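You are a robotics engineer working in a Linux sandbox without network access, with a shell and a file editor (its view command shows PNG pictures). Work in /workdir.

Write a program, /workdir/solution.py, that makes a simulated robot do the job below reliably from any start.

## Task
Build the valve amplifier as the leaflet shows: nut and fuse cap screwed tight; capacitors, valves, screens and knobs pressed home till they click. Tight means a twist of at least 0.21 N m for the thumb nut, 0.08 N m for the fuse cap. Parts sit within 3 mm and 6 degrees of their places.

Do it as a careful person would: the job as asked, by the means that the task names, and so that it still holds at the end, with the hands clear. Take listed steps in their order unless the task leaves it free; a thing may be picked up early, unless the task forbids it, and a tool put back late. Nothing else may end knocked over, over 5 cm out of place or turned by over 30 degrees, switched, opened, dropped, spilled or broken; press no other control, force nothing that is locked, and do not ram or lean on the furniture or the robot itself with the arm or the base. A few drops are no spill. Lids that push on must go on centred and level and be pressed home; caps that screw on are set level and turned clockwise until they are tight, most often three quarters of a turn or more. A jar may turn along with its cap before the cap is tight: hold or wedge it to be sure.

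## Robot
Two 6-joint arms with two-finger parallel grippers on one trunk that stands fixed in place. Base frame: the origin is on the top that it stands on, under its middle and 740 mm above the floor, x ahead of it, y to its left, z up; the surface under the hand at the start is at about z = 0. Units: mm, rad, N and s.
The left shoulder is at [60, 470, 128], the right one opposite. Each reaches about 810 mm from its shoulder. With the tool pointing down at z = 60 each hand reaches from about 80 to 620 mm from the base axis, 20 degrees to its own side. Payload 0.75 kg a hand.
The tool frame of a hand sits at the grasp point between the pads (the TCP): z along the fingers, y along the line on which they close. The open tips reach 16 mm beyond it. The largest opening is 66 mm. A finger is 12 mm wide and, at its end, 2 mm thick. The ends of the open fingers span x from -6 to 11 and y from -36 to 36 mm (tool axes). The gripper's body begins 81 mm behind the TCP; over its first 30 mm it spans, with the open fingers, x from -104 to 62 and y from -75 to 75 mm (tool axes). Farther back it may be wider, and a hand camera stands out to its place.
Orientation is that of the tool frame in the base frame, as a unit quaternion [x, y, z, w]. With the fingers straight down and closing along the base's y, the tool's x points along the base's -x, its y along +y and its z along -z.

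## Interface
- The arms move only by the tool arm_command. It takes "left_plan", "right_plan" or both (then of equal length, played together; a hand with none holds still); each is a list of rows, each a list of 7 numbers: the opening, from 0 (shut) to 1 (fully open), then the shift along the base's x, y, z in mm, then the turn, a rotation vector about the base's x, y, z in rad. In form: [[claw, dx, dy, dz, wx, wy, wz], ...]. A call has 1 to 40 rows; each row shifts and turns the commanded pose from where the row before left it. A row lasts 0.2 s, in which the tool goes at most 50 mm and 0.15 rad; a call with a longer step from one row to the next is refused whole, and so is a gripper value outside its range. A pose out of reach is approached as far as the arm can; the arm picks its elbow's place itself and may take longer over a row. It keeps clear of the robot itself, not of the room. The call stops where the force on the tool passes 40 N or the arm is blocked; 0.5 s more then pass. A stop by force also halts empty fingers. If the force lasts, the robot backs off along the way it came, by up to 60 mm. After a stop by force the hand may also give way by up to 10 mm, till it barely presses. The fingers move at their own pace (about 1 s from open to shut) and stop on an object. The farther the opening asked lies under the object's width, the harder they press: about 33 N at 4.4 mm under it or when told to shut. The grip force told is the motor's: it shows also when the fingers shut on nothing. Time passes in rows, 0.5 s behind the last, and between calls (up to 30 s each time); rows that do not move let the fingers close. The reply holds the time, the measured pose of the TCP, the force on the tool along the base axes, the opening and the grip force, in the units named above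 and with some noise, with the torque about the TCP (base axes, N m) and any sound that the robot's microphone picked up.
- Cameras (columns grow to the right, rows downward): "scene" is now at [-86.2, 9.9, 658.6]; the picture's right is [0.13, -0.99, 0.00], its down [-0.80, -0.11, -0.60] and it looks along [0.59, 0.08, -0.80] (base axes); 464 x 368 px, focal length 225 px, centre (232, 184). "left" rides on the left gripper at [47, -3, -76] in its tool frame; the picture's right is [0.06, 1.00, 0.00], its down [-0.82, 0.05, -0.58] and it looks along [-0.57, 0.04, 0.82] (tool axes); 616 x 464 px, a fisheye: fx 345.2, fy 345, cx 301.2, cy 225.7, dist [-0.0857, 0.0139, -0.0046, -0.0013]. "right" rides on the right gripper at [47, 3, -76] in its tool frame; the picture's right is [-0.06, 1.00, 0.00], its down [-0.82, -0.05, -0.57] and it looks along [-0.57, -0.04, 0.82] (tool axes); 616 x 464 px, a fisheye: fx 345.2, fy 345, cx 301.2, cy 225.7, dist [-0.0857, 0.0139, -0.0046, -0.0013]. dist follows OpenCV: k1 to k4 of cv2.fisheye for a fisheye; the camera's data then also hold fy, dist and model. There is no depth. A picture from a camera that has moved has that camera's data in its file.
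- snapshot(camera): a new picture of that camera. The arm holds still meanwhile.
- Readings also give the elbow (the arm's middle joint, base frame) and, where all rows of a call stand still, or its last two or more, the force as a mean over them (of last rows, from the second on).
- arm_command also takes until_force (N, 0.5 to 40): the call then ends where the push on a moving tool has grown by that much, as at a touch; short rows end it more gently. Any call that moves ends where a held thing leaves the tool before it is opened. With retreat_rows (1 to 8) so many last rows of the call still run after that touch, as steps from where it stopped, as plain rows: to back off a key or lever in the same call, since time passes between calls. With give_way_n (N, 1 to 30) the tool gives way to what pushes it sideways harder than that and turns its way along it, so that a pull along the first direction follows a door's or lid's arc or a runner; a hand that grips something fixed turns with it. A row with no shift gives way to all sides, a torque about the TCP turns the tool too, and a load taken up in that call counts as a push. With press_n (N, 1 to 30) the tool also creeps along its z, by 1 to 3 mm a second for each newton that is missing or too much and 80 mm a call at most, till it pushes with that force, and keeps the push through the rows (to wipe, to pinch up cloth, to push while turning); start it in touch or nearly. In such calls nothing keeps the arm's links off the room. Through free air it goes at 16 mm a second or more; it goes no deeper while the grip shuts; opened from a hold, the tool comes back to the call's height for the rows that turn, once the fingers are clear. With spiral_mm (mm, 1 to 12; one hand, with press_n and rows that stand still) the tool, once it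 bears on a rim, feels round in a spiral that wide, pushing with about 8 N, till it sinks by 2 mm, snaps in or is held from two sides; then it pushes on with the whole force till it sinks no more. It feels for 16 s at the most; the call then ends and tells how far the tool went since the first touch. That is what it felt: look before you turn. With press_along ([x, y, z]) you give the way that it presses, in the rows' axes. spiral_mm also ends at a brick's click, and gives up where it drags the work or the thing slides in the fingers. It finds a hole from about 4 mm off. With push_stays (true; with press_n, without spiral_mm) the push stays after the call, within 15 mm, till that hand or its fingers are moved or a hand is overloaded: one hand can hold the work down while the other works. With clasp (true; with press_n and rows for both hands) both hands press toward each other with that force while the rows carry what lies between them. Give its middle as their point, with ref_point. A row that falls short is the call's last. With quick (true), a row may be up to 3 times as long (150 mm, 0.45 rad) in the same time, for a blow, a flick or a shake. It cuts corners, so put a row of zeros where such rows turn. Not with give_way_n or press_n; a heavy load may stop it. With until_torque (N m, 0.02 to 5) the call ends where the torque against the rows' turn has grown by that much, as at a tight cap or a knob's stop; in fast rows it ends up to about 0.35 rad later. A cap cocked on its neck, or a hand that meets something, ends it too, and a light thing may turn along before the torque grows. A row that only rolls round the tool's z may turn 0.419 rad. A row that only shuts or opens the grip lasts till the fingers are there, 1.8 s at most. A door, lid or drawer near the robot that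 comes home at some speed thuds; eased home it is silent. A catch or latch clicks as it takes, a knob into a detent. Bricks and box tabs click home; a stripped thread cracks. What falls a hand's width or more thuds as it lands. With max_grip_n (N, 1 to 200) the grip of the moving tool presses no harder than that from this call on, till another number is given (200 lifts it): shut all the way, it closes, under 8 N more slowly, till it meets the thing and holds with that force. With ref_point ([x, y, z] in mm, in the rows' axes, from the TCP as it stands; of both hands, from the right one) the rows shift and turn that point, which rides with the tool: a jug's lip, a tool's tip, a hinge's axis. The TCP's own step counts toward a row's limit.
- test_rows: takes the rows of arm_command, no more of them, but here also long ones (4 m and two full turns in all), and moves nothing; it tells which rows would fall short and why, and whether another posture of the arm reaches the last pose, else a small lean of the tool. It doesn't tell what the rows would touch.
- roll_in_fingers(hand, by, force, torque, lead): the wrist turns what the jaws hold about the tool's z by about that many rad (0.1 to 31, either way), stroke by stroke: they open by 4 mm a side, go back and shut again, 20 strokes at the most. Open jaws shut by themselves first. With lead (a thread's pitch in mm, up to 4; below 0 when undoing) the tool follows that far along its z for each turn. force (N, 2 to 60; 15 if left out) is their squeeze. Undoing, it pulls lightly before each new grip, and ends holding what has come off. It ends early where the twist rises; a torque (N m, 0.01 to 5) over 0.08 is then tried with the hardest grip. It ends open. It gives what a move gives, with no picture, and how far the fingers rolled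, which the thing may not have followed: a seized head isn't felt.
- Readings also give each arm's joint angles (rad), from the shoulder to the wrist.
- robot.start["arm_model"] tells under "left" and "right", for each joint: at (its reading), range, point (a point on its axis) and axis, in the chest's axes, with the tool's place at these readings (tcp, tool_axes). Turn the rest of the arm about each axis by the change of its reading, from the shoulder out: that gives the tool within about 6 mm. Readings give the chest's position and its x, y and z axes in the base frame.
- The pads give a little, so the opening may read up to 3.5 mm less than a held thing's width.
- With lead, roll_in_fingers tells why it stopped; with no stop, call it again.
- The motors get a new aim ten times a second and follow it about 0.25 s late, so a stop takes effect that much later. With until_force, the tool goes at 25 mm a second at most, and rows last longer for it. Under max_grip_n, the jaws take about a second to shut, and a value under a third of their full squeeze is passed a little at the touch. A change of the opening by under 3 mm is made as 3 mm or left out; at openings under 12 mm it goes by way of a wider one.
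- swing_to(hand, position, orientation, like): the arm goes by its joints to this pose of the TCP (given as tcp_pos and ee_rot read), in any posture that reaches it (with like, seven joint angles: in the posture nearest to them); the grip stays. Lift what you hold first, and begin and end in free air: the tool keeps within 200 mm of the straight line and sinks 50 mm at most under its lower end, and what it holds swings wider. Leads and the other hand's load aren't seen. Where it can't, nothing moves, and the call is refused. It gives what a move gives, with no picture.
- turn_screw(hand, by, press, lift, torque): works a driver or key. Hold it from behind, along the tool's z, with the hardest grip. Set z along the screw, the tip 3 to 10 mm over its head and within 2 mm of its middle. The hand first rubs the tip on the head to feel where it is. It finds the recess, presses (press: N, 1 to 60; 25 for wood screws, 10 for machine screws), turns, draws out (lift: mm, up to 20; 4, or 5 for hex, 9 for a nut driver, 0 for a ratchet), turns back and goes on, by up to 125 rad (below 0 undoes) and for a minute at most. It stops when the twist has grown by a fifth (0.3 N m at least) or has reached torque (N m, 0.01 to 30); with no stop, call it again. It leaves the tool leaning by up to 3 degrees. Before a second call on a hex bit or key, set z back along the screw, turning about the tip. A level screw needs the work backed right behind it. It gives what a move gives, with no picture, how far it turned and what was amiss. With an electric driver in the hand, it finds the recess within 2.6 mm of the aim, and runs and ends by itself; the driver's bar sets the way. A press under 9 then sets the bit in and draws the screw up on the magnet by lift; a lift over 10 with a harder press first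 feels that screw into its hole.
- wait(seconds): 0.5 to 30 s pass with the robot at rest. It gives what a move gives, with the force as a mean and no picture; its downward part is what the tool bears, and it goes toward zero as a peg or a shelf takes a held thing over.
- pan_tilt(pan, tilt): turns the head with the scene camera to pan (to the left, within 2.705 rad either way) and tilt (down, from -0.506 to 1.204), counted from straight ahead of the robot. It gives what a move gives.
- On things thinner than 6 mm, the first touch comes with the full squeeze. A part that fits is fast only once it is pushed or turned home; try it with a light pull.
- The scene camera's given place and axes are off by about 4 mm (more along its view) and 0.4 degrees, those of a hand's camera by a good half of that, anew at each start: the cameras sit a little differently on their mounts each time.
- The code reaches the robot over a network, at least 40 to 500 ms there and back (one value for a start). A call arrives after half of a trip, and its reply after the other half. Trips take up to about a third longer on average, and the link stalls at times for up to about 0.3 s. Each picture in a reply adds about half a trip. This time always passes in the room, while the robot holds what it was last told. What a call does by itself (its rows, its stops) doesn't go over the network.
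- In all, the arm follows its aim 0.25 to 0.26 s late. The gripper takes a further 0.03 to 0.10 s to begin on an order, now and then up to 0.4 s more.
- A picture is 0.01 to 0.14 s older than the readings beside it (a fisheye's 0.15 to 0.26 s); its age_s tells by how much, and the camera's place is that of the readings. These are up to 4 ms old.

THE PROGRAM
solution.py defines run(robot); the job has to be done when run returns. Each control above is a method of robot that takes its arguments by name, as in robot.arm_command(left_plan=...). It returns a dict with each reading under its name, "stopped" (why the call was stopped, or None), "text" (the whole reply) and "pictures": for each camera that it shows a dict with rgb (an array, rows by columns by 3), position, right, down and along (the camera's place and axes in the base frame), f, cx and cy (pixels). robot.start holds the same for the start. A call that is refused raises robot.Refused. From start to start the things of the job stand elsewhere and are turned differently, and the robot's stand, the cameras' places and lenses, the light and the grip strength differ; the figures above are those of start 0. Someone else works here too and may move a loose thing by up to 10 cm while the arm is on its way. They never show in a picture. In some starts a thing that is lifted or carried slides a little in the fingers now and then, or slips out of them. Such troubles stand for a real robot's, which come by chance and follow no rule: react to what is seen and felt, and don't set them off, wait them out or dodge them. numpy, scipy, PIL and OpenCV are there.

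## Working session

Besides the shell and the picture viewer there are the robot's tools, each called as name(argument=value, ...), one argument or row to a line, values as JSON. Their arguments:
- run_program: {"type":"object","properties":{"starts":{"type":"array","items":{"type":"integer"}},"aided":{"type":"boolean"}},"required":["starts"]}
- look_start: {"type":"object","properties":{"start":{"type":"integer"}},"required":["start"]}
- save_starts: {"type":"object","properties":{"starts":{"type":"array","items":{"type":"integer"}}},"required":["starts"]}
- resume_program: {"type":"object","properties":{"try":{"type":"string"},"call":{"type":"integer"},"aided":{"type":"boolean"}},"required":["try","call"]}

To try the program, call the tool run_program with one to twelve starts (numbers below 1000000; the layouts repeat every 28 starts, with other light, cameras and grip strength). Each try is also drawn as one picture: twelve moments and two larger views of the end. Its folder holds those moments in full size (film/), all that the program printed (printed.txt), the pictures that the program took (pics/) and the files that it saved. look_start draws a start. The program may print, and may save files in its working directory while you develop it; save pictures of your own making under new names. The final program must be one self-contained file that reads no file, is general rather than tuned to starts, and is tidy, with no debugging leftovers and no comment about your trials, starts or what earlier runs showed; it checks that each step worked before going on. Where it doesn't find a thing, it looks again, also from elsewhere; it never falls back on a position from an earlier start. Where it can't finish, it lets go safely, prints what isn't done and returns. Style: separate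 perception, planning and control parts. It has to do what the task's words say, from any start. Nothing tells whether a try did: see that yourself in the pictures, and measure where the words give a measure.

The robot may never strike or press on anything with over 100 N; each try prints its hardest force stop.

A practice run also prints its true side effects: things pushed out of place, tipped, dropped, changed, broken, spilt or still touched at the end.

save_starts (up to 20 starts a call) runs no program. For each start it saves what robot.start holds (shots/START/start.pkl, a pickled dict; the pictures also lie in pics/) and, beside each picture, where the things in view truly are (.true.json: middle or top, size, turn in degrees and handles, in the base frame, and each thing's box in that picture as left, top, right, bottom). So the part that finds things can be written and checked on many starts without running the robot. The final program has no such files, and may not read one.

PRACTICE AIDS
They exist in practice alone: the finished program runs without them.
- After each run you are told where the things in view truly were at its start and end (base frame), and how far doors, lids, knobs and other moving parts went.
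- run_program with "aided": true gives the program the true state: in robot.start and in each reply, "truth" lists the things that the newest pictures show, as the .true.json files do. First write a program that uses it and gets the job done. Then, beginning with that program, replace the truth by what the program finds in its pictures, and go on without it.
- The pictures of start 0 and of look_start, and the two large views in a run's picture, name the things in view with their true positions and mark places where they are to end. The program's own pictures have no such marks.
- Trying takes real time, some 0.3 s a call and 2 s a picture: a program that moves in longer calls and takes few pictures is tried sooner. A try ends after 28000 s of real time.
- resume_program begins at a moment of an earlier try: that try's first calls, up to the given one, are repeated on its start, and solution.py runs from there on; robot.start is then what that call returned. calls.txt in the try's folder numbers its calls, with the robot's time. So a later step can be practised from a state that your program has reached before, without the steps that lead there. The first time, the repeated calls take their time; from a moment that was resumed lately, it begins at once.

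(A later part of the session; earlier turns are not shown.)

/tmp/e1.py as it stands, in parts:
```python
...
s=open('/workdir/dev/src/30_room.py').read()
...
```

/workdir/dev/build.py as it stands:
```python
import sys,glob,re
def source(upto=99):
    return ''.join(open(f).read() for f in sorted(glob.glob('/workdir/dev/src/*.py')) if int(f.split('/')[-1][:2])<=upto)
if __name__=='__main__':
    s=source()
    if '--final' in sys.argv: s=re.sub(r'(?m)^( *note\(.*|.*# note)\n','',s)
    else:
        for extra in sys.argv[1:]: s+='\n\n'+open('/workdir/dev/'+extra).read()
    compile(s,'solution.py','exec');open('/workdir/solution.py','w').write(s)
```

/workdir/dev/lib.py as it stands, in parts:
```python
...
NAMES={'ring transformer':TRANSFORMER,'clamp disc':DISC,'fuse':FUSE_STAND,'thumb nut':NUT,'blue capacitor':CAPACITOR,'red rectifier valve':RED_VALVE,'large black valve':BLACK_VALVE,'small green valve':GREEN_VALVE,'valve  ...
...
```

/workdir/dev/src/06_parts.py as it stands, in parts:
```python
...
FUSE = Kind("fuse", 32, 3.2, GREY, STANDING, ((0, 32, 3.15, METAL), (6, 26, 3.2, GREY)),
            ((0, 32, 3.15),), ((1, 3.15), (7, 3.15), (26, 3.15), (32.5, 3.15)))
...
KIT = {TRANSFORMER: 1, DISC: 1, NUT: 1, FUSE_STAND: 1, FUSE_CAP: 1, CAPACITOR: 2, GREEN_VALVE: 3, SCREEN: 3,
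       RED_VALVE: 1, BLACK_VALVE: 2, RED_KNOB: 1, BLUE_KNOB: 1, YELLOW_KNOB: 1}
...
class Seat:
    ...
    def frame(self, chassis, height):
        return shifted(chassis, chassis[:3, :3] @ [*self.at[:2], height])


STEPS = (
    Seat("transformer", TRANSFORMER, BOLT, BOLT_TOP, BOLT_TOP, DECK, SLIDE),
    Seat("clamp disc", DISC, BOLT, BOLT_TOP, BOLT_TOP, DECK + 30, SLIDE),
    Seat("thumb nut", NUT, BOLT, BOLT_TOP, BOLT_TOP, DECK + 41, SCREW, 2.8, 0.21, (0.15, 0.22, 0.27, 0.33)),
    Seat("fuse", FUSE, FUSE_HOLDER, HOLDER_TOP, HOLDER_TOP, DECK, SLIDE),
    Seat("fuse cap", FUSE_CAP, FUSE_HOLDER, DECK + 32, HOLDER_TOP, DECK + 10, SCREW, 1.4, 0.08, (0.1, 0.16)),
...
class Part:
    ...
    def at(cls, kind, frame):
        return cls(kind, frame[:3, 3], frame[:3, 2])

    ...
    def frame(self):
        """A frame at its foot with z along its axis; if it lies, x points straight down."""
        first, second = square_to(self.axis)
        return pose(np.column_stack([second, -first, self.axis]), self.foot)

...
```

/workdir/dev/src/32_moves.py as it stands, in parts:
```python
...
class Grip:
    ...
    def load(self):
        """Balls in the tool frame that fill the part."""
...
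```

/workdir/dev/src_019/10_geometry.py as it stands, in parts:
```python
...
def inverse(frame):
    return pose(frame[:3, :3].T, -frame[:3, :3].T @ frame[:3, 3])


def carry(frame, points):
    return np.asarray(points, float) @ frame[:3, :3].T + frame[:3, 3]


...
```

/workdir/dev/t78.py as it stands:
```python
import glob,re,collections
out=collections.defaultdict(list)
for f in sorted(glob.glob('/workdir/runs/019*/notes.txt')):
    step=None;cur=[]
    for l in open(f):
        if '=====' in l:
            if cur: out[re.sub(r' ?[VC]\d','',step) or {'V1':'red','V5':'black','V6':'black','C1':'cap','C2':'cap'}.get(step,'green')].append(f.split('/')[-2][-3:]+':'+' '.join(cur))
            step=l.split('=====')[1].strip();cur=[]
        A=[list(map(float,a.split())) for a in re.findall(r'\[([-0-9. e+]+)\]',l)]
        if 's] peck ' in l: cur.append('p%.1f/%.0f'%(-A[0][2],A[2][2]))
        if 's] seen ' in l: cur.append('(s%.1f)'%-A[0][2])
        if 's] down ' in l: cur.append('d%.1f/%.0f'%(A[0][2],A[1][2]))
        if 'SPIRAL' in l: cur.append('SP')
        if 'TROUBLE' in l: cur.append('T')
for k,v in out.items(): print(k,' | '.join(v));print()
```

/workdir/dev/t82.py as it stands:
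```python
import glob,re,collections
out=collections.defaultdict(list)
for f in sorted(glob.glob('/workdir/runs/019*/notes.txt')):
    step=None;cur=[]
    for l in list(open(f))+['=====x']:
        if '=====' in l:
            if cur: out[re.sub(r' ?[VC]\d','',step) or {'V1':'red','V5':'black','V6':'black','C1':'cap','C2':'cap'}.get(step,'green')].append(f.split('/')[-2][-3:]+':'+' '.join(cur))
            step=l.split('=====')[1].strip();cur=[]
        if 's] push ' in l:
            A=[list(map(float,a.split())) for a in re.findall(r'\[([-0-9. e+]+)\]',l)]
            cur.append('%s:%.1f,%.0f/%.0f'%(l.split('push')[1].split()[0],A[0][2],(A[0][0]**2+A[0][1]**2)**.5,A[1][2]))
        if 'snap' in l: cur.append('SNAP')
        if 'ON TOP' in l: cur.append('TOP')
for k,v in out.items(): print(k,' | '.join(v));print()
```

```bash
cd /workdir/dev; cat nv.sh t40.py; sed -i 's#/workdir/runs/019\*#/workdir/runs/024*#' t78.py t82.py t76.py; sed -n '/===== V5/,/===== V6/p' ../runs/024_start323/notes.txt | grep -v "settled\|first" | cut -c1-130 | head -70
```

```text
#!/bin/bash
# nv.sh RUN [from-step-regex] [to-step-regex]
f=/workdir/runs/$1/notes.txt
awk -v a="$2" -v b="$3" 'BEGIN{on=(a=="")} {if($0 ~ "===== " && a!="" && $0 ~ ("===== " a)) on=1; if(b!="" && $0 ~ ("===== " b)) on=0; if(on) print}' $f | grep -v -E "settled|\] gap |\] at None|changed by as much|torque grew" | sed -E 's/ +/ /g; s/\[ /[/g; s/ \]/]/g' | cut -c1-150
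import re,sys,glob
for run in sys.argv[1:]:
    print('####',run)
    line=''
    for l in open(f'/workdir/runs/{run}/notes.txt'):
        m=re.match(r'\[(\d+) (\d+)s\] (.*)',l.strip())
        if not m: continue
        n,t,s=m.groups();s=re.sub(r'\s+',' ',s).replace('[ ','[').replace(' ]',']').strip()
        vec=[[float(x) for x in v.split()] for v in re.findall(r'\[([-0-9. e+]+)\]',s)]
        if s.startswith('====='):
            if line: print(line)
            line=f'{s[6:]}@{n}:'
        elif s.startswith('plan'): line+=' |'+s.split()[1][0]+s.split()[2]
        elif s.startswith('look'):
            f=float(s.split('fit ')[1].split()[0])
            if f<0.3: line+=' L%.2f'%f
        elif s.startswith('track'):
            if float(s.split()[1])<0.7: line+=' tr'+s.split()[1]
        elif s.startswith('in hand'):
            if max(map(abs,vec[0]))>2.5: line+=' H(%.0f,%.0f,%.0f°)'%(vec[0][0],vec[0][2],vec[0][4])
        elif s.startswith('peck'): line+=' p%.1f'%vec[0][2]
        elif s.startswith('seen'): line+='>%.1f'%vec[0][2]
        elif s.startswith('SPIRAL'): line+=' SPI'
        elif s.startswith('ON TOP'): line+=' TOP'
        elif s.startswith('down'): line+=' d%.1f/%.0f'%(vec[0][2],vec[1][2])
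        elif s.startswith('push'): line+=' %s:%.1f/%.0f'%(s.split()[1],vec[0][2],vec[1][2])
        elif 'heard' in s: line+=' <'+s.split('heard: ')[1].split()[0].upper()+'>'
        elif s.startswith('TROUBLE'): line+=' T(%s %s)'%(n,s[8:60])
        elif s.startswith('GIVEN'): line+=' GIVENUP'
        elif s.startswith('TIGHT'): line+=' '+s
        elif s.startswith('search'): line+=' search'+('0' if s.endswith('[]') else '')
        elif s.startswith('TRAVEL'): line+=' TS'
        elif 'passed its limit' in s: line+=' FS'
        elif 'left the' in s: line+=' SLIP'
    print(line)
[842 1740s] ===== V5
[844 1745s] look black valve lying fit 0.80 view 1.00 way 3.50 3.42 moved [-2.8  0.8  0. ] turn 0.19
[844 1745s] plan left 36 20.93 16.00 [130.6 126.   15.5] [-0.4  0.9  0. ] -> (([180.,  60.,  40.]), 'standing')
[851 1762s] at False [-1.2 -0.2 -0.8] [1.3 1.1 5. ]
[852 1763s] gap 29.00 of 31
[852 1763s] taken [-24.6  -1.4  47.4] [ 33.6   0.1 -46.4]
[853 1765s] gap 29.00 of 31
[854 1770s] gap 28.80 of 31
[856 1774s]     stopped in row 7 (left hand): the force on the tool changed by as much as was asked; the commanded pose now lies o
[856 1774s] touch z off 1.30 [ 0.6 -7.6  2. ]
[856 1774s] gap 28.80 of 31
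[861 1787s] look black valve standing fit 0.70 view 1.00 way 1.00 0.00 moved [-0.5 -2.8  0. ] turn 0.00
[861 1787s] plan right 0 0.02 16.00 [179.3  56.6  40. ] [0. 0. 1.] -> None
[866 1799s] at False [-0.2 -0.8 -4.1] [ -2.8 -13.6  -0.8]
[867 1801s] at False [ 0.5 -1.7 -3.1] [-1.2  0.4  3.3]
[868 1802s] gap 29.60 of 31
[868 1802s] taken [ 4.7 -0.4 57.8] [ -0.4   0.  -57.3]
[869 1804s] gap 29.60 of 31
[871 1812s] gap 29.60 of 31
[872 1812s] in hand 0.62 [-0.4 -0.4 -0.  -0.  -0.2  0. ]
[872 1812s] track 0.95 shift [-2.8  1.4 -0.3]
[881 1828s] peck [ 0.  0. -4.] [ 0.6 -0.3] [8.  9.2 9.2] 29.60
[881 1828s] gap 29.60 of 31
[882 1828s] in hand 0.55 [ 0.2 -0.1  0.   0.   0.2  0. ]
[882 1828s] track 0.97 shift [ 0.2 -0.1 -0.6]
[882 1828s] seen [ 0.5 -0.1 -3.7]
[884 1830s] in hand 0.67 [-0.1 -0.   0.   0.  -0.1 -0. ]
[884 1830s] track 0.96 shift [ 0. -0. -0.]
[887 1836s] peck [ 0.   0.2 -4.2] [ 0.  -0.2] [ 6.7  7.1 11.2] 29.60
[887 1836s] gap 29.60 of 31
[888 1836s] in hand 0.59 [-0.1  0.  -0.1  0.  -0.  -0. ]
[888 1836s] track 0.96 shift [ 0.1 -0.2 -0.4]
[888 1836s] seen [-0.2  0.3 -3.7]
[890 1838s] in hand 0.61 [ 0.8 -0.  -0.   0.   0.5 -0. ]
[890 1838s] track 0.93 shift [-0.2 -0.1 -0.2]
[895 1847s] peck [ 0.6  0.7 -3.7] [ 0.5 -0.2] [6.2 9.7 9.7] 29.60
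[895 1847s] gap 29.60 of 31
[896 1847s] in hand 0.56 [ 0.2  0.  -0.  -0.   0.2 -0. ]
[896 1847s] track 0.94 shift [ 0.6 -0.3 -0.2]
[896 1847s] seen [ 0.6  0.  -3.6]
[898 1850s] in hand 0.61 [ 0.2  0.  -0.  -0.   0.2 -0. ]
[898 1850s] track 0.94 shift [-0.3  0.2 -0.1]
[904 1860s] peck [ 0.7  0.1 -3.8] [ 0.  -0.1] [ 8.7 10.8  8.7] 29.60
[904 1860s] gap 29.60 of 31
[905 1860s] in hand 0.56 [ 0.2 -0.  -0.   0.   0.2  0. ]
[905 1860s] track 0.93 shift [ 0.1 -0.2 -0.3]
[905 1860s] seen [ 0.8 -0.  -3.5]
[907 1863s] in hand 0.66 [-0.1 -0.   0.   0.  -0.1  0. ]
[907 1863s] track 0.97 shift [-0.2 -0.1 -0.2]
[914 1875s] peck [-3.3 -0.5  4.3] [ 1.2 -0.9] [ 7.1  9.1 10.8] 29.60
[914 1875s] gap 29.60 of 31
[916 1877s] in hand 0.54 [ 1.6 -0.4 -0.2  0.   1.1 -0. ]
[916 1877s] track 0.94 shift [ 0.3  0.3 -0.1]
[918 1881s] SPIRAL
[919 1899s] peck [ 0.1  0.9 -1.4] [ 2.3 -1. ] [ -8.  -10.8  10.1] 29.40
[919 1899s] gap 29.40 of 31
[923 1906s] gap 29.20 of 31
[924 1906s] in hand 0.46 [ 4.7  0.7 -0.1  0.   1.5 -0. ]
[924 1906s] track 0.97 shift [-0.4  0.2  0.1]
[928 1913s] peck [-0.1  0.6 -0.8] [ 0.6 -0.1] [ 7.1 10.6  8.8] 29.20
[928 1913s] gap 29.20 of 31
[930 1915s] in hand 0.46 [ 1.1  0.2 -0.2  0.   0.7 -0. ]
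[930 1915s] track 0.99 shift [ 0.2 -0.3  0.2]
[933 1921s] peck [-1.3  0.1 -0.8] [ 0.4 -0.3] [6.2 9.9 8.4] 29.20
[933 1921s] gap 29.20 of 31
[935 1923s] in hand 0.47 [ 0.4 -0.  -0.   0.   0.2  0. ]
[935 1923s] track 1.00 shift [-0.3  0.2  0.2]
[938 1929s] peck [-1.8  3.3 -0.3] [ 0.9 -0.6] [7.2 9.6 9.1] 29.20
[938 1929s] gap 29.20 of 31
[940 1931s] in hand 0.48 [ 3.6  0.  -0.9  0.   2.6 -0. ]
```

```bash
cd /workdir/dev; python3 t78.py | sed -E 's/[0-9]+:(T )*p[5-9]\.[0-9]\/-?[0-9]+ (\(s[5-9]\.[0-9]\) )?(d-?[0-3]\.[0-9]\/-?[0-9]+ ?)*(\| |$)//g' | cut -c1-1200
```

```text
transformer 

clamp disc 330:p0.6/10 p6.4/3 d1.9/8 | 

thumb nut 323:p4.6/8 (s5.0) | 330:T T T p1.2/10 p5.6/8 (s6.0) | 333:p4.5/14 (s4.7) | 341:p3.7/10 (s4.4) | 345:p4.6/13 (s4.7) | 346:p4.4/8 (s4.9)

fuse 322:p0.6/10 p7.9/2 d0.2/6 | 

fuse cap 321:T T p-0.5/8 p1.9/11 (s1.9) | 322:p1.3/10 (s1.5) | 323:p1.7/8 (s1.9) | 324:T T T T p0.3/8 p2.9/8 (s2.4) | 327:p1.3/14 (s2.1) | 330:p1.8/14 (s2.5) | 331:p2.6/15 (s2.0) | 333:p2.4/15 (s2.3) | 335:T T p1.8/8 (s1.9) | 341:p2.0/8 (s2.0) | 346:p1.6/11 (s2.4)

cap 321:p0.8/7 p7.1/2 d1.6/8 | 322:p0.4/8 p0.9/13 p0.6/11 p6.4/1 d2.1/1 | 323:p4.6/6 (s3.9) p2.5/8 (s0.3) p1.8/8 p2.1/8 (s3.8) p6.4/0 d1.0/2 | 331:T T p1.4/10 p7.1/7 (s6.8) d2.1/6 | 341:p1.0/9 p0.2/9 p1.9/11 p7.1/4 d1.7/9 | 

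green 323:p2.0/8 p7.9/10 (s7.7) d1.3/9 | 330:p2.2/10 (s2.2) p2.3/14 (s2.4) p1.4/13 p7.5/3 d1.0/13 | 333:p0.5/17 p6.5/4 d2.1/15 | 335:p0.8/7 p7.2/6 d1.7/12 | 335:p-4.5/20 p0.1/22 p7.4/8 (s7.1) d1.6/15 | 341:p4.6/9 (s5.1) d3.7/14 | 

screen 321:p-0.5/11 p7.7/2 d1.0/4 d0.8/14 d1.0/12 | 321:p-0.2/9 p6.1/2 d2.4/4 | 322:p-0.9/12 p6.6/4 d2.2/11 | 324:p-0.4/9 p-1.4/8 p-1.2/12 p-1.2/7 p6.4/8 (s6.3) d2.7/9 | 324:p-0.5/7 p-0.5/9 p-0.8/12 p-0.8/9 p6.2/3 d1.9/8 | 327:p-0.6/17 p0.3/19 p-0.6/20 p-0.4/21 p6.9/4 d1.5/13 d1.4/17 d1.4/16 | 327:p-1.3/16 p6.2/5 d1.6/18 | 330:p-1.3/11 p6.1/7 (s6.3) d2.7/10 | 330:p-0.6/14 p6.8/3 d1.2/13 d1.5/13 d0.9/9 | 330:p-0.9/7 p6.0/4 d1.9/6 | 333:p-0.4/15 p6.6/8 (s7.6) d0.8/15 | 346:p0.1/10 p6.1/11 (s6.3) d2.7/14 | 

red 327:T T p2.4/11 (s2.3) p2.3/8 (s2.3) p2.4/12 (s2.4) p7.2/3 d-1.0/4 | 

black 323:p4.0/9 (s3.7) p4.2/11 (s3.7) p3.7/10 (s3.6) p3.8/9 (s3.5) p-4.3/11 SP p1.4/10 p0.8/9 p0.8/8 p0.3/9 p-0.1/9 p-0.4/8 SP p2.0/16 p3.6/8 (s2.7) p2.9/10 (s2.3) p2.4/12 (s2.6) p6.8/3 p2.9/11 (s2.7) SP p12.7/8 (s12.5) d-0.6/-1 d2.6/2 d1.3/2 | 324:p1.8/8 p7.3/3 d-0.2/-1 | 327:p5.1/9 (s4.8) d4.1/14 | 330:p4.3/8 (s4.4) d4.5/9 | 

GAIN 327:p1.2/11 p6.6/4 d0.5/3 | 330:p1.1/10 p7.3/3 d-0.3/9 | 333:p0.1/13 p6.6/6 d4.3/10 | 341:p1.2/9 p7.9/4 d2.8/10 | 

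TONE 321:p0.3/9 p6.6/3 d-0.3/8 | 322:p0.6/11 p6.0/2 d0.5/4 | 
```

```bash
cd /workdir/dev; cat > t85.py <<'E'
"""t85 RUN a-b : true place of the part near the tool at each snapshot, beside the seat of the step"""
from lib import *
KINDS={k.name:k for k in (*KIT,FUSE)};TN={v:k for k,v in NAMES.items()};TN[FUSE]='fuse'
np.set_printoptions(precision=1,suppress=True,linewidth=170)
def show(run,a,b):
  D=load(run);L=D['log']
  for n in range(a,b+1):
    e=L[n-1]
    if 'truth' not in e or 'side' not in e: continue
    seat=[s for s in STEPS if s.name==e['state']['step']][0];T=e['tool'][e['side']]
    tr=[t for t in e['truth'] if t[0]==TN[seat.kind]]
    if not tr: print(n,'-');continue
    t=min(tr,key=lambda t:np.linalg.norm(t[1]-T[:3,3]));ch=[t for t in e['truth'] if 'chassis' in t[0]]
    C=e['chassis'].copy()
    if ch: C[:2,3]=ch[0][1][:2]
    print(n,e['tag'][:6],'true mid',t[1],'off',carry(inverse(seat.frame(C,seat.entry+seat.kind.height/2)),t[1]),'tilt',t[2],'in tool',carry(inverse(T),t[1]),'tool',T[:3,3])
if __name__=='__main__':
  for arg in sys.argv[1:]:
    run,r=arg.split(':');print(run);show('024_start'+run if len(run)==3 else run,*map(int,r.split('-')))
E
OMP_NUM_THREADS=1 python3 t85.py 323:860-1046 | cut -c1-150
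```

```text
323
861 look V true mid [177.0, 59.0, 40.0] off [ -92.7 -210.1  -49. ] tilt 0 in tool [-0.6  6.3 99.3] tool [184.2  58.4 139.2]
872 track  true mid [373.0, -57.0, 102.0] off [ 22.1 -13.4  13. ] tilt 1 in tool [ 3.1  0.2 21.7] tool [374.6 -55.1 123.7]
882 track  true mid [387.0, -34.0, 81.0] off [-0.9  1.4 -8. ] tilt 1 in tool [ 3.2  0.4 21.6] tool [389.1 -31.9 102.6]
884 track  true mid [386.0, -35.0, 95.0] off [0.1 0.3 6. ] tilt 1 in tool [ 3.7  0.4 21.4] tool [388.5 -32.4 116.4]
888 track  true mid [387.0, -34.0, 81.0] off [-0.9  1.3 -8. ] tilt 2 in tool [ 4.   0.  21.7] tool [389.2 -30.9 102.8]
890 track  true mid [387.0, -32.0, 93.0] off [-2.9  1.2  4. ] tilt 2 in tool [ 2.9 -0.  21.8] tool [388.7 -29.8 114.8]
896 track  true mid [387.0, -34.0, 81.0] off [-0.9  1.1 -8. ] tilt 1 in tool [ 3.8  0.7 21.9] tool [389.5 -31.8 103. ]
898 track  true mid [387.0, -33.0, 95.0] off [-1.9  1.3  6. ] tilt 1 in tool [ 3.6  0.2 21.6] tool [389.1 -30.7 116.7]
905 track  true mid [387.0, -34.0, 81.0] off [-0.9  1.2 -8. ] tilt 1 in tool [ 4.   0.4 21.8] tool [389.4 -31.4 102.9]
907 track  true mid [386.0, -35.0, 87.0] off [ 0.1  0.4 -2. ] tilt 2 in tool [ 3.7  0.6 22.1] tool [388.6 -32.6 109.1]
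916 track  true mid [387.0, -32.0, 91.0] off [-2.9  1.2  2. ] tilt 1 in tool [ 3.6  0.1 21.7] tool [388.9 -29.4 112.7]
924 track  true mid [388.0, -30.0, 106.0] off [-4.9  2.1 17. ] tilt 11 in tool [ 2.1 -0.2 20.7] tool [388.6 -28.9 126.8]
930 track  true mid [391.0, -29.0, 98.0] off [-6.   5.1  9. ] tilt 12 in tool [ 1.6  0.6 21.3] tool [391.5 -29.2 119.3]
935 track  true mid [390.0, -29.0, 95.0] off [-6.   4.1  6. ] tilt 12 in tool [ 2.6  0.5 21.4] tool [390.9 -28.5 116.6]
940 track  true mid [393.0, -27.0, 98.0] off [-8.   7.1  9. ] tilt 13 in tool [ 1.8  0.1 21.3] tool [392.9 -27.1 119.4]
949 track  true mid [392.0, -26.0, 96.0] off [-9.   6.1  7. ] tilt 15 in tool [ 2.1  0.5 20.9] tool [392.1 -26.7 117. ]
954 track  true mid [393.0, -24.0, 103.0] off [-11.    7.1  14. ] tilt 16 in tool [ 2.1  0.8 21.6] tool [392.9 -25.4 124.7]
963 track  true mid [393.0, -28.0, 107.0] off [-7.   7.2 18. ] tilt 2 in tool [ 4.9  0.3 20.1] tool [394.4 -26.5 127.6]
969 track  true mid [395.0, -22.0, 89.0] off [-13.   9.   0.] tilt 2 in tool [ 5.4  0.2 20.5] tool [395.8 -21.2 110.1]
971 track  true mid [394.0, -23.0, 101.0] off [-12.    8.2  12. ] tilt 2 in tool [ 4.9  0.  20.2] tool [394.5 -22.5 121.8]
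977 track  true mid [396.0, -21.0, 89.0] off [-14.1  10.    0. ] tilt 3 in tool [ 5.4  0.9 20.7] tool [397.1 -21.  110.4]
979 track  true mid [395.0, -23.0, 93.0] off [-12.    9.2   4. ] tilt 2 in tool [ 4.5 -0.2 20.6] tool [394.8 -22.9 114.1]
987 track  true mid [398.0, -20.0, 90.0] off [-15.1  12.1   1. ] tilt 5 in tool [ 4.9  0.2 20.3] tool [397.9 -20.5 110.9]
989 track  true mid [397.0, -19.0, 99.0] off [-16.1  11.1  10. ] tilt 4 in tool [ 5.2  0.3 20.5] tool [397.1 -19.3 120.2]
1000 track  true mid [397.0, -17.0, 94.0] off [-18.1  10.9   5. ] tilt 7 in tool [ 4.9  0.4 20.7] tool [397.  -17.7 115.2]
1009 track  true mid [399.0, -16.0, 90.0] off [-19.1  13.    1. ] tilt 8 in tool [ 4.8  0.9 20.9] tool [398.9 -17.6 111.4]
1011 track  true mid [398.0, -18.0, 97.0] off [-17.1  12.    8. ] tilt 8 in tool [ 5.1  0.3 20.8] tool [397.6 -19.  118.3]
1018 track  true mid [401.0, -14.0, 82.0] off [-21.1  15.   -7. ] tilt 13 in tool [ 3.6  1.4 20.5] tool [400.  -17.2 102.6]
```

```bash
cd /workdir/dev; cat > t86.py <<'E'
import glob,re,collections,numpy as np
S=collections.defaultdict(list)
for f in sorted(glob.glob('/workdir/runs/024*/notes.txt')):
    step=None;cur=[];prev=None
    for l in list(open(f))+['=====x']:
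        A=[list(map(float,a.split())) for a in re.findall(r'\[([-0-9. e+]+)\]',l)]
        if '=====' in l:
            if len(cur)>2: print(f.split('/')[-2][-3:],step,' | '.join(cur))
            step=l.split('=====')[1].strip();cur=[]
        if 'settled' in l: st=(int(l.split('settled')[1].split()[0]),A[0])
        if 's] first ' in l:
            ok=A[0][2]<-3
            cur.append('set%d %.1f/%.0f at(%.1f,%.1f) F(%.0f,%.0f)'%(st[0],A[0][2],A[1][2],*A[0][:2],*A[1][:2]))
            if len(cur)==1: S[re.sub(r' ?[VC]\d','',step) or step[0]].append((ok,np.hypot(*A[0][:2]),st[0],np.hypot(*st[1][:2])))
for k,v in S.items():
    v=np.array(v);print(k,len(v),'ok',v[:,0].mean().round(2),'lateral ok',np.percentile(v[v[:,0]>0,1],[50,90]).round(1) if v[:,0].any() else '','fail',np.sort(v[v[:,0]==0,1]).round(1),'settle its',v[:,2].mean().round(1),'miss',np.percentile(v[:,3],[50,90]).round(1))
E
python3 t86.py | cut -c1-330
```

```text
322 C1 set4 -0.1/3 at(0.9,0.2) F(8,-9) | set1 -0.9/13 at(0.4,0.5) F(3,-2) | set2 -0.6/11 at(1.2,0.8) F(4,-4) | set2 -0.7/1 at(-0.2,1.1) F(4,-6)
323 C1 set4 -2.2/-3 at(-0.3,-0.2) F(2,-3) | set1 -2.5/8 at(-0.8,0.7) F(7,-7) | set4 -1.8/8 at(0.6,0.6) F(9,-8) | set4 -1.8/1 at(0.2,0.6) F(10,-10) | set2 -6.4/0 at(-1.1,-1.1) F(12,-13)
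323 V5 set4 -3.0/1 at(0.2,-0.3) F(10,14) | set1 -3.9/7 at(-0.1,0.2) F(6,8) | set2 -1.7/3 at(0.5,0.4) F(8,9) | set4 -3.8/9 at(0.7,0.1) F(9,11) | set4 4.3/4 at(-3.4,-0.4) F(3,6) | set2 -0.7/6 at(0.2,0.5) F(8,11) | set2 -0.8/8 at(-1.3,0.1) F(6,10) | set1 1.3/3 at(-1.6,3.2) F(4,5) | set4 0.8/2 at(-2.4,1.2) F(4,6) | set0 0.2/2 at(-0.
324 screen V3 set4 0.7/5 at(0.6,-1.1) F(5,-7) | set1 1.4/5 at(2.1,1.0) F(5,-7) | set3 1.4/6 at(1.7,1.4) F(2,-3) | set2 1.2/7 at(0.8,2.1) F(0,0) | set1 -1.9/2 at(-0.2,-0.1) F(4,-5)
324 screen V2 set3 0.5/7 at(0.9,0.7) F(1,-1) | set0 0.8/2 at(1.9,0.9) F(2,-3) | set1 0.9/6 at(2.9,1.3) F(2,-3) | set1 0.8/9 at(-1.3,1.2) F(2,-3) | set0 -0.4/4 at(0.9,0.3) F(1,-2)
327 screen V3 set4 0.6/17 at(-1.0,-0.2) F(-2,4) | set4 -0.3/19 at(0.6,-2.8) F(-1,1) | set4 0.6/20 at(0.7,1.8) F(-2,5) | set2 0.4/21 at(-1.2,-0.5) F(-3,4) | set3 -3.8/4 at(0.5,-2.3) F(-1,-2)
327 V1 set2 -2.4/11 at(1.6,-1.7) F(0,-0) | set1 -2.3/8 at(0.6,0.9) F(0,2) | set3 -2.4/12 at(0.8,1.3) F(-0,-0) | set4 -3.4/3 at(-0.9,-0.2) F(0,0)
330 V2 set2 -2.2/10 at(0.4,0.1) F(-0,-1) | set2 -2.1/3 at(0.8,0.9) F(0,-0) | set1 -1.4/13 at(1.7,0.6) F(1,-1) | set2 -2.5/4 at(-0.2,0.4) F(-1,2)
331 LEVEL set4 1.2/5 at(1.7,-0.2) F(6,15) | set1 -0.4/10 at(1.2,0.0) F(5,11) | set3 -1.1/7 at(1.4,0.3) F(5,11) | set2 -0.1/0 at(-0.4,0.5) F(5,12)
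335 V4 set4 4.5/20 at(-0.5,0.6) F(-1,3) | set1 -0.1/22 at(-0.8,0.2) F(-2,5) | set1 -4.3/3 at(-0.3,-1.1) F(2,-1)
341 C2 set4 -0.1/-3 at(0.8,-0.2) F(-11,11) | set4 0.5/1 at(0.9,0.1) F(6,-6) | set4 -1.4/1 at(1.3,0.5) F(11,-12) | set1 -2.7/2 at(0.6,-0.4) F(6,-8)
345 fuse set1 -2.5/8 at(0.6,0.7) F(2,6) | set3 -1.5/1 at(0.0,0.1) F(1,4) | set4 -5.3/8 at(-0.6,1.0) F(2,9)
transformer 12 ok 0.58 lateral ok [0.8 1. ] fail [0.4 0.4 0.6 0.8 1.3] settle its 2.8 miss [0.6 1.1]
clamp disc 12 ok 0.67 lateral ok [0.4 0.8] fail [0.2 0.4 0.6 0.7] settle its 2.4 miss [0.6 0.7]
thumb nut 12 ok 0.83 lateral ok [0.6 0.7] fail [0.6 1.2] settle its 1.8 miss [0.6 0.7]
fuse 12 ok 0.67 lateral ok [0.7 1.8] fail [0.4 0.4 0.9 1. ] settle its 2.0 miss [0.4 0.8]
fuse cap 11 ok 0.0 lateral ok  fail [0.3 0.3 0.5 0.7 0.7 0.8 0.8 1.  1.1 1.4 1.4] settle its 3.3 miss [0.6 1.6]
C 22 ok 0.59 lateral ok [0.4 0.7] fail [0.3 0.4 0.4 0.5 0.6 0.8 0.9 0.9 1.8] settle its 2.5 miss [0.5 0.8]
V 65 ok 0.55 lateral ok [0.6 1. ] fail [0.1 0.2 0.4 0.4 0.4 0.5 0.5 0.5 0.5 0.7 0.8 0.8 0.8 0.9 0.9 0.9 1.  1.1
 1.1 1.1 1.1 1.1 1.3 1.3 1.4 1.4 1.5 1.5 2.3] settle its 2.5 miss [0.5 0.7]
screen 47 ok 0.4 lateral ok [0.5 0.9] fail [0.1 0.1 0.2 0.4 0.6 0.6 0.7 0.7 0.8 0.9 0.9 1.  1.1 1.1 1.1 1.1 1.3 1.4
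 1.4 1.6 1.7 2.  2.1 2.2 2.5 2.6 2.7 2.7] settle its 2.6 miss [0.6 1.1]
GAIN 10 ok 0.3 lateral ok [0.6 0.6] fail [0.3 0.5 0.9 1.  1.  1.5 1.7] settle its 2.9 miss [0.6 0.7]
TONE 10 ok 0.8 lateral ok [0.4 0.8] fail [0.5 1.4] settle its 2.7 miss [0.4 0.7]
LEVEL 10 ok 0.7 lateral ok [0.4 0.8] fail [1.1 1.1 1.7] settle its 2.6 miss [0.7 1.1]
```

```bash
cd /workdir/dev; sh nv.sh 024_start345 "fuse" | grep -v "in hand\|track" | head -42; OMP_NUM_THREADS=1 python3 t85.py 345:225-280 | cut -c1-150
```

```text
[220 522s] ===== fuse
[223 533s] look fuse stand standing fit 0.84 view 1.00 way 0.00 0.00 moved [-0.5 -0.8 0.] turn 0.00
[223 533s] plan right 35 15.13 16.00 [361. -185.6 18.] [0. 0. 1.] -> None
[227 542s] at False [2.5 0.5 1.2] [-2.3 -2.5 2.3]
[228 544s] at False [-0.7 -0.4 2.9] [4.3 5.8 -0.6]
[229 546s] taken [-12.9 1.7 31.9] [32.8 -0.3 -47.]
[236 563s] first [0.6 0.7 -2.5] [2.1 6.3 7.5]
[236 563s] peck [0.6 0.7 -2.5] [-0.2 0.2] [2.1 6.3 7.5] 5.00
[237 563s] seen [0.6 0.7 -2.2]
[243 574s] first [0. 0.1 -1.5] [1. 3.6 1.]
[246 580s] peck [2.7 1.5 -2.5] [-1. -0.9] [2.1 8.2 8.] 5.00
[247 580s] seen [5. 4.1 -3.3]
[255 594s] first [-0.6 1. -5.3] [2.3 8.7 7.5]
[255 594s] peck [-0.6 1. -5.3] [-1.4 0.4] [2.3 8.7 7.5] 5.00
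[256 594s] seen [-0.6 1.1 -5.2]
[257 598s] down [4.6 4.2 11.7] [4.4 10.2 17.9] 5.30
[258 600s] down [5.7 3.6 11.1] [-2.2 -6.9 14.9] 5.30
[260 604s] TROUBLE the right arm does not reach that far
[266 617s] touch z off 4.54 [2.7 2.2 1.3]
[267 618s] touch z off 4.67 [-1.5 -3.4 -0.2]
[268 620s] touch z off 4.62 [-2.7 -2.8 -0.1]
[272 626s] look fuse stand standing fit 0.82 view 1.00 way 1.00 0.00 moved [0.3 -1. 0.] turn 0.00
[272 626s] plan right 28 17.11 16.00 [362.7 -188. 18.] [0. 0. 1.] -> None
[276 634s] at False [-0.7 -0.8 -0.3] [1.3 1.8 4.]
[277 636s] TROUBLE the fuse is not in the fingers
[282 644s] look fuse stand standing fit 0.33 view 1.00 way 0.00 0.00 moved [-0.6 -1.3 0.] turn 0.00
[282 644s] plan right 42 19.18 16.00 [362.1 -189.3 18.] [0. 0. 1.] -> None
[286 653s] at False [0.9 0. -0.1] [-0.1 0.4 2.2]
[287 655s] TROUBLE the fuse is not in the fingers
[293 668s] look fuse stand standing fit 0.69 view 1.00 way 0.00 0.00 moved [-1.7 4.3 0.] turn 0.00
[293 668s] plan left 42 23.47 16.00 [360.4 -185. 18.] [0. 0. 1.] -> None
[296 675s] at False [-0.3 -1. -0.1] [0.8 -2.6 3.1]
[297 677s] TROUBLE the fuse is not in the fingers
[303 694s] look fuse stand standing fit -0.15 view 1.00 way 0.00 0.00 moved [3.6 -5.9 0.] turn 0.00
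[305 698s] look fuse stand standing fit 0.78 view 1.00 way 0.00 0.00 moved [2.4 -1.8 0.] turn 0.00
[305 698s] plan right -28 26.54 16.00 [362.8 -186.8 18.] [0. 0. 1.] -> None
[309 709s] at False [-0.4 -0.2 0.] [2.9 0.5 3.8]
[310 711s] TROUBLE the fuse is not in the fingers
[315 718s] look fuse stand standing fit 0.58 view 1.00 way 0.00 0.00 moved [0.9 -1.8 0.] turn 0.00
[315 718s] plan right 35 27.13 16.00 [363.7 -188.6 18.] [0. 0. 1.] -> None
[320 729s] at False [0.2 0.6 0.7] [1.3 2. 3.6]
[321 731s] TROUBLE the fuse is not in the fingers
345
234 track  true mid [351.0, 136.0, 94.0] off [ 0.2 -3.2 20. ] tilt 1 in tool [-2.3  1.6 20.3] tool [342.5 130.9 111.9]
237 track  true mid [351.0, 140.0, 73.0] off [ 0.7  0.1 -1. ] tilt 1 in tool [-2.2  2.4 19.4] tool [342.2 136.   90.2]
239 track  true mid [351.0, 141.0, 82.0] off [0.6 1.2 8. ] tilt 1 in tool [-1.8  2.4 19.6] tool [341.9 136.7  99. ]
247 track  true mid [352.0, 141.0, 73.0] off [ 1.7  1.1 -1. ] tilt 4 in tool [-2.4  1.9 19. ] tool [343.6 136.5  89.8]
249 track  true mid [350.0, 139.0, 82.0] off [-0.4 -0.8  8. ] tilt 6 in tool [-2.6  2.4 19.2] tool [342.3 136.   99.7]
256 track  true mid [347.0, 138.0, 74.0] off [-3.5 -1.6  0. ] tilt 11 in tool [-2.9  2.4 18.9] tool [340.4 136.2  92. ]
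261 troubl true mid [344.0, 130.0, 78.0] off [-6.7 -9.7  4. ] tilt 22 in tool [-4.3  2.4 17.2] tool [339.1 130.1  95.2]
272 look f true mid [363.0, -194.0, 18.0] off [   1.5 -334.1  -56. ] tilt 91 in tool [-23.8  -7.  128.7] tool [ 376.6 -172.4  146.6]
278 troubl true mid [363.0, -194.0, 18.0] off [   1.5 -334.1  -56. ] tilt 91 in tool [ 0.  -4.3 23. ] tool [ 367.6 -183.2   38.3]
```

```bash
cd /workdir/dev; cat > t87.py <<'E'
from lib import *
import glob,re
rows=[]
for f in sorted(glob.glob('/workdir/runs/024*/notes.txt')):
    run=f.split('/')[-2];L=load(run)['log']
    for l in open(f):
        A=[list(map(float,a.split())) for a in re.findall(r'\[([-0-9. e+]+)\]',l)]
        if 's] first ' in l: a=int(l[1:].split()[0]);d0=-A[0][2]
        if 's] peck ' in l and a:
            b=int(l[1:].split()[0]);side='left' if 'left_plan' in L[a-1]['args'] else 'right';step=L[a-1]['state']['step']
            z=[L[i-1]['tool'][side][2,3] for i in range(a,b+1)];F=[L[i-1]['o'][side+'_ft_force'][2] for i in range(a,b+1)]
            cmd=[-L[i-1]['args'][side+'_plan'][:,3].sum() for i in range(a+1,b+1)]
            rows.append((run[-3:],a,step,d0,-A[0][2],np.diff(z)*-1,F,cmd));a=None
ins=[r for r in rows if r[4]>5.5];outs=[r for r in rows if r[4]<2.6 and r[2] not in('fuse cap','thumb nut') and not(r[0]=='323' and r[2]=='V5')]
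def fmt(r): return '%s:%d %s d%.1f/%.0f '%(r[0],r[1],r[2][:4],r[3],r[6][0])+' '.join('%.1f/%.0f'%(p,f) for p,f in zip(r[5],r[6][1:]))
print(len(ins),'in; steps',np.bincount([len(r[5]) for r in ins]),'first depth pct',np.percentile([r[3] for r in ins],[0,5,25,50,75,95]),'first force',np.percentile([r[6][0] for r in ins],[0,5,50,95,100]))
print('IN, slow:',' | '.join(fmt(r) for r in ins if len(r[5]) and (r[5][:-1]<1.2).any() or len(r[5])==1 and r[5][0]<1.0))
print('OUT:',' | '.join(fmt(r) for r in outs))
E
OMP_NUM_THREADS=1 python3 t87.py
```

```text
195 in; steps [ 14 118  44  17   2] first depth pct [-1.3   0.24  2.35  3.8   4.8   6.13] first force [-3.1  -0.29  2.8   4.39  7.4 ]
IN, slow: 321:66 tran d-0.9/-1 1.0/-0 4.8/-0 3.5/0 | 321:378 C1 d5.9/1 0.8/6 | 321:604 scre d4.1/0 1.0/2 2.5/2 | 321:645 scre d-0.2/4 4.0/-0 0.3/2 1.7/3 0.8/10 | 321:928 V6 d2.3/2 2.4/2 1.0/6 0.1/10 | 321:959 GAIN d5.7/3 1.0/3 | 322:428 C2 d4.3/2 0.2/2 3.0/8 | 322:922 TONE d4.2/-0 1.7/-1 0.0/-0 0.1/2 | 323:663 scre d-0.5/6 1.0/7 2.6/2 3.7/3 | 323:995 V5 d0.6/3 2.7/7 0.9/2 2.3/3 | 324:574 V4 d5.6/2 0.1/2 0.8/2 | 324:618 scre d2.5/2 2.4/3 0.8/4 0.5/3 | 327:419 V2 d5.7/4 0.5/10 | 330:555 V3 d5.5/0 0.3/9 | 331:68 tran d1.3/-2 -0.0/2 0.2/4 -0.0/6 6.5/-1 | 331:91 clam d3.7/0 1.1/1 3.8/2 | 331:866 LEVE d0.1/0 0.9/2 2.0/1 4.2/2 | 341:637 scre d3.5/2 1.6/2 0.5/2 0.9/2 | 341:846 V6 d4.8/2 1.2/3 1.3/4 | 346:369 C2 d5.2/3 0.5/3 1.6/8 | 346:594 scre d4.9/2 1.1/6 0.1/11
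OUT: 321:418 C2 d0.7/4 0.1/6 -0.0/7 | 321:600 scre d-0.5/11  | 321:736 scre d-0.2/9  | 321:986 TONE d0.3/9  | 322:234 fuse d0.5/7 0.1/10 | 322:356 C1 d0.1/3 0.2/6 0.1/8 | 322:362 C1 d0.9/13  | 322:367 C1 d0.6/11  | 322:697 scre d-2.7/3 1.8/12 | 322:919 TONE d0.6/11  | 323:369 C1 d2.5/8  | 323:377 C1 d1.8/8  | 323:385 C1 d1.8/1 0.1/4 0.3/8 | 323:568 V4 d2.0/8  | 324:662 scre d-0.7/5 0.3/9 | 324:667 scre d-1.4/5 -0.1/8 | 324:674 scre d-1.4/6 0.2/12 | 324:680 scre d-1.2/7  | 324:733 scre d-0.5/7  | 324:736 scre d-0.8/2 0.3/9 | 324:741 scre d-0.9/6 0.1/12 | 324:746 scre d-0.8/9  | 324:886 V5 d1.8/8  | 324:1016 LEVE d0.3/7 0.2/12 | 327:581 scre d-0.6/17  | 327:589 scre d0.3/19  | 327:597 scre d-0.6/20  | 327:602 scre d-0.4/21  | 327:752 scre d-1.3/16  | 327:843 V1 d2.4/11  | 327:848 V1 d2.3/8  | 327:855 V1 d2.4/12  | 327:984 GAIN d1.2/11  | 330:88 clam d0.6/10  | 330:487 V2 d2.2/10  | 330:493 V2 d2.1/3 0.2/14 | 330:499 V2 d1.4/13  | 330:708 scre d-1.8/3 0.5/11 | 330:762 scre d-0.6/14  | 330:805 scre d-0.9/2 0.0/7 | 330:1073 GAIN d1.1/10  | 331:314 C1 d1.4/4 0.0/10 | 331:850 LEVE d-1.2/5 -0.0/7 | 331:855 LEVE d0.4/10  | 331:861 LEVE d1.1/7  | 333:397 V2 d0.5/17  | 333:601 scre d-0.4/15  | 333:812 GAIN d0.1/13  | 335:472 V3 d0.8/7  | 335:539 V4 d-4.5/20  | 335:543 V4 d0.1/22  | 341:408 C2 d0.1/-3 0.9/9 | 341:417 C2 d-0.5/1 0.4/2 0.2/9 | 341:426 C2 d1.4/1 0.3/4 0.1/5 0.1/5 0.0/11 | 341:871 GAIN d1.0/4 0.2/9 | 345:236 fuse d2.5/8  | 345:243 fuse d1.5/1 1.1/6 -0.1/7 0.2/8 | 346:586 scre d0.1/10 
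```

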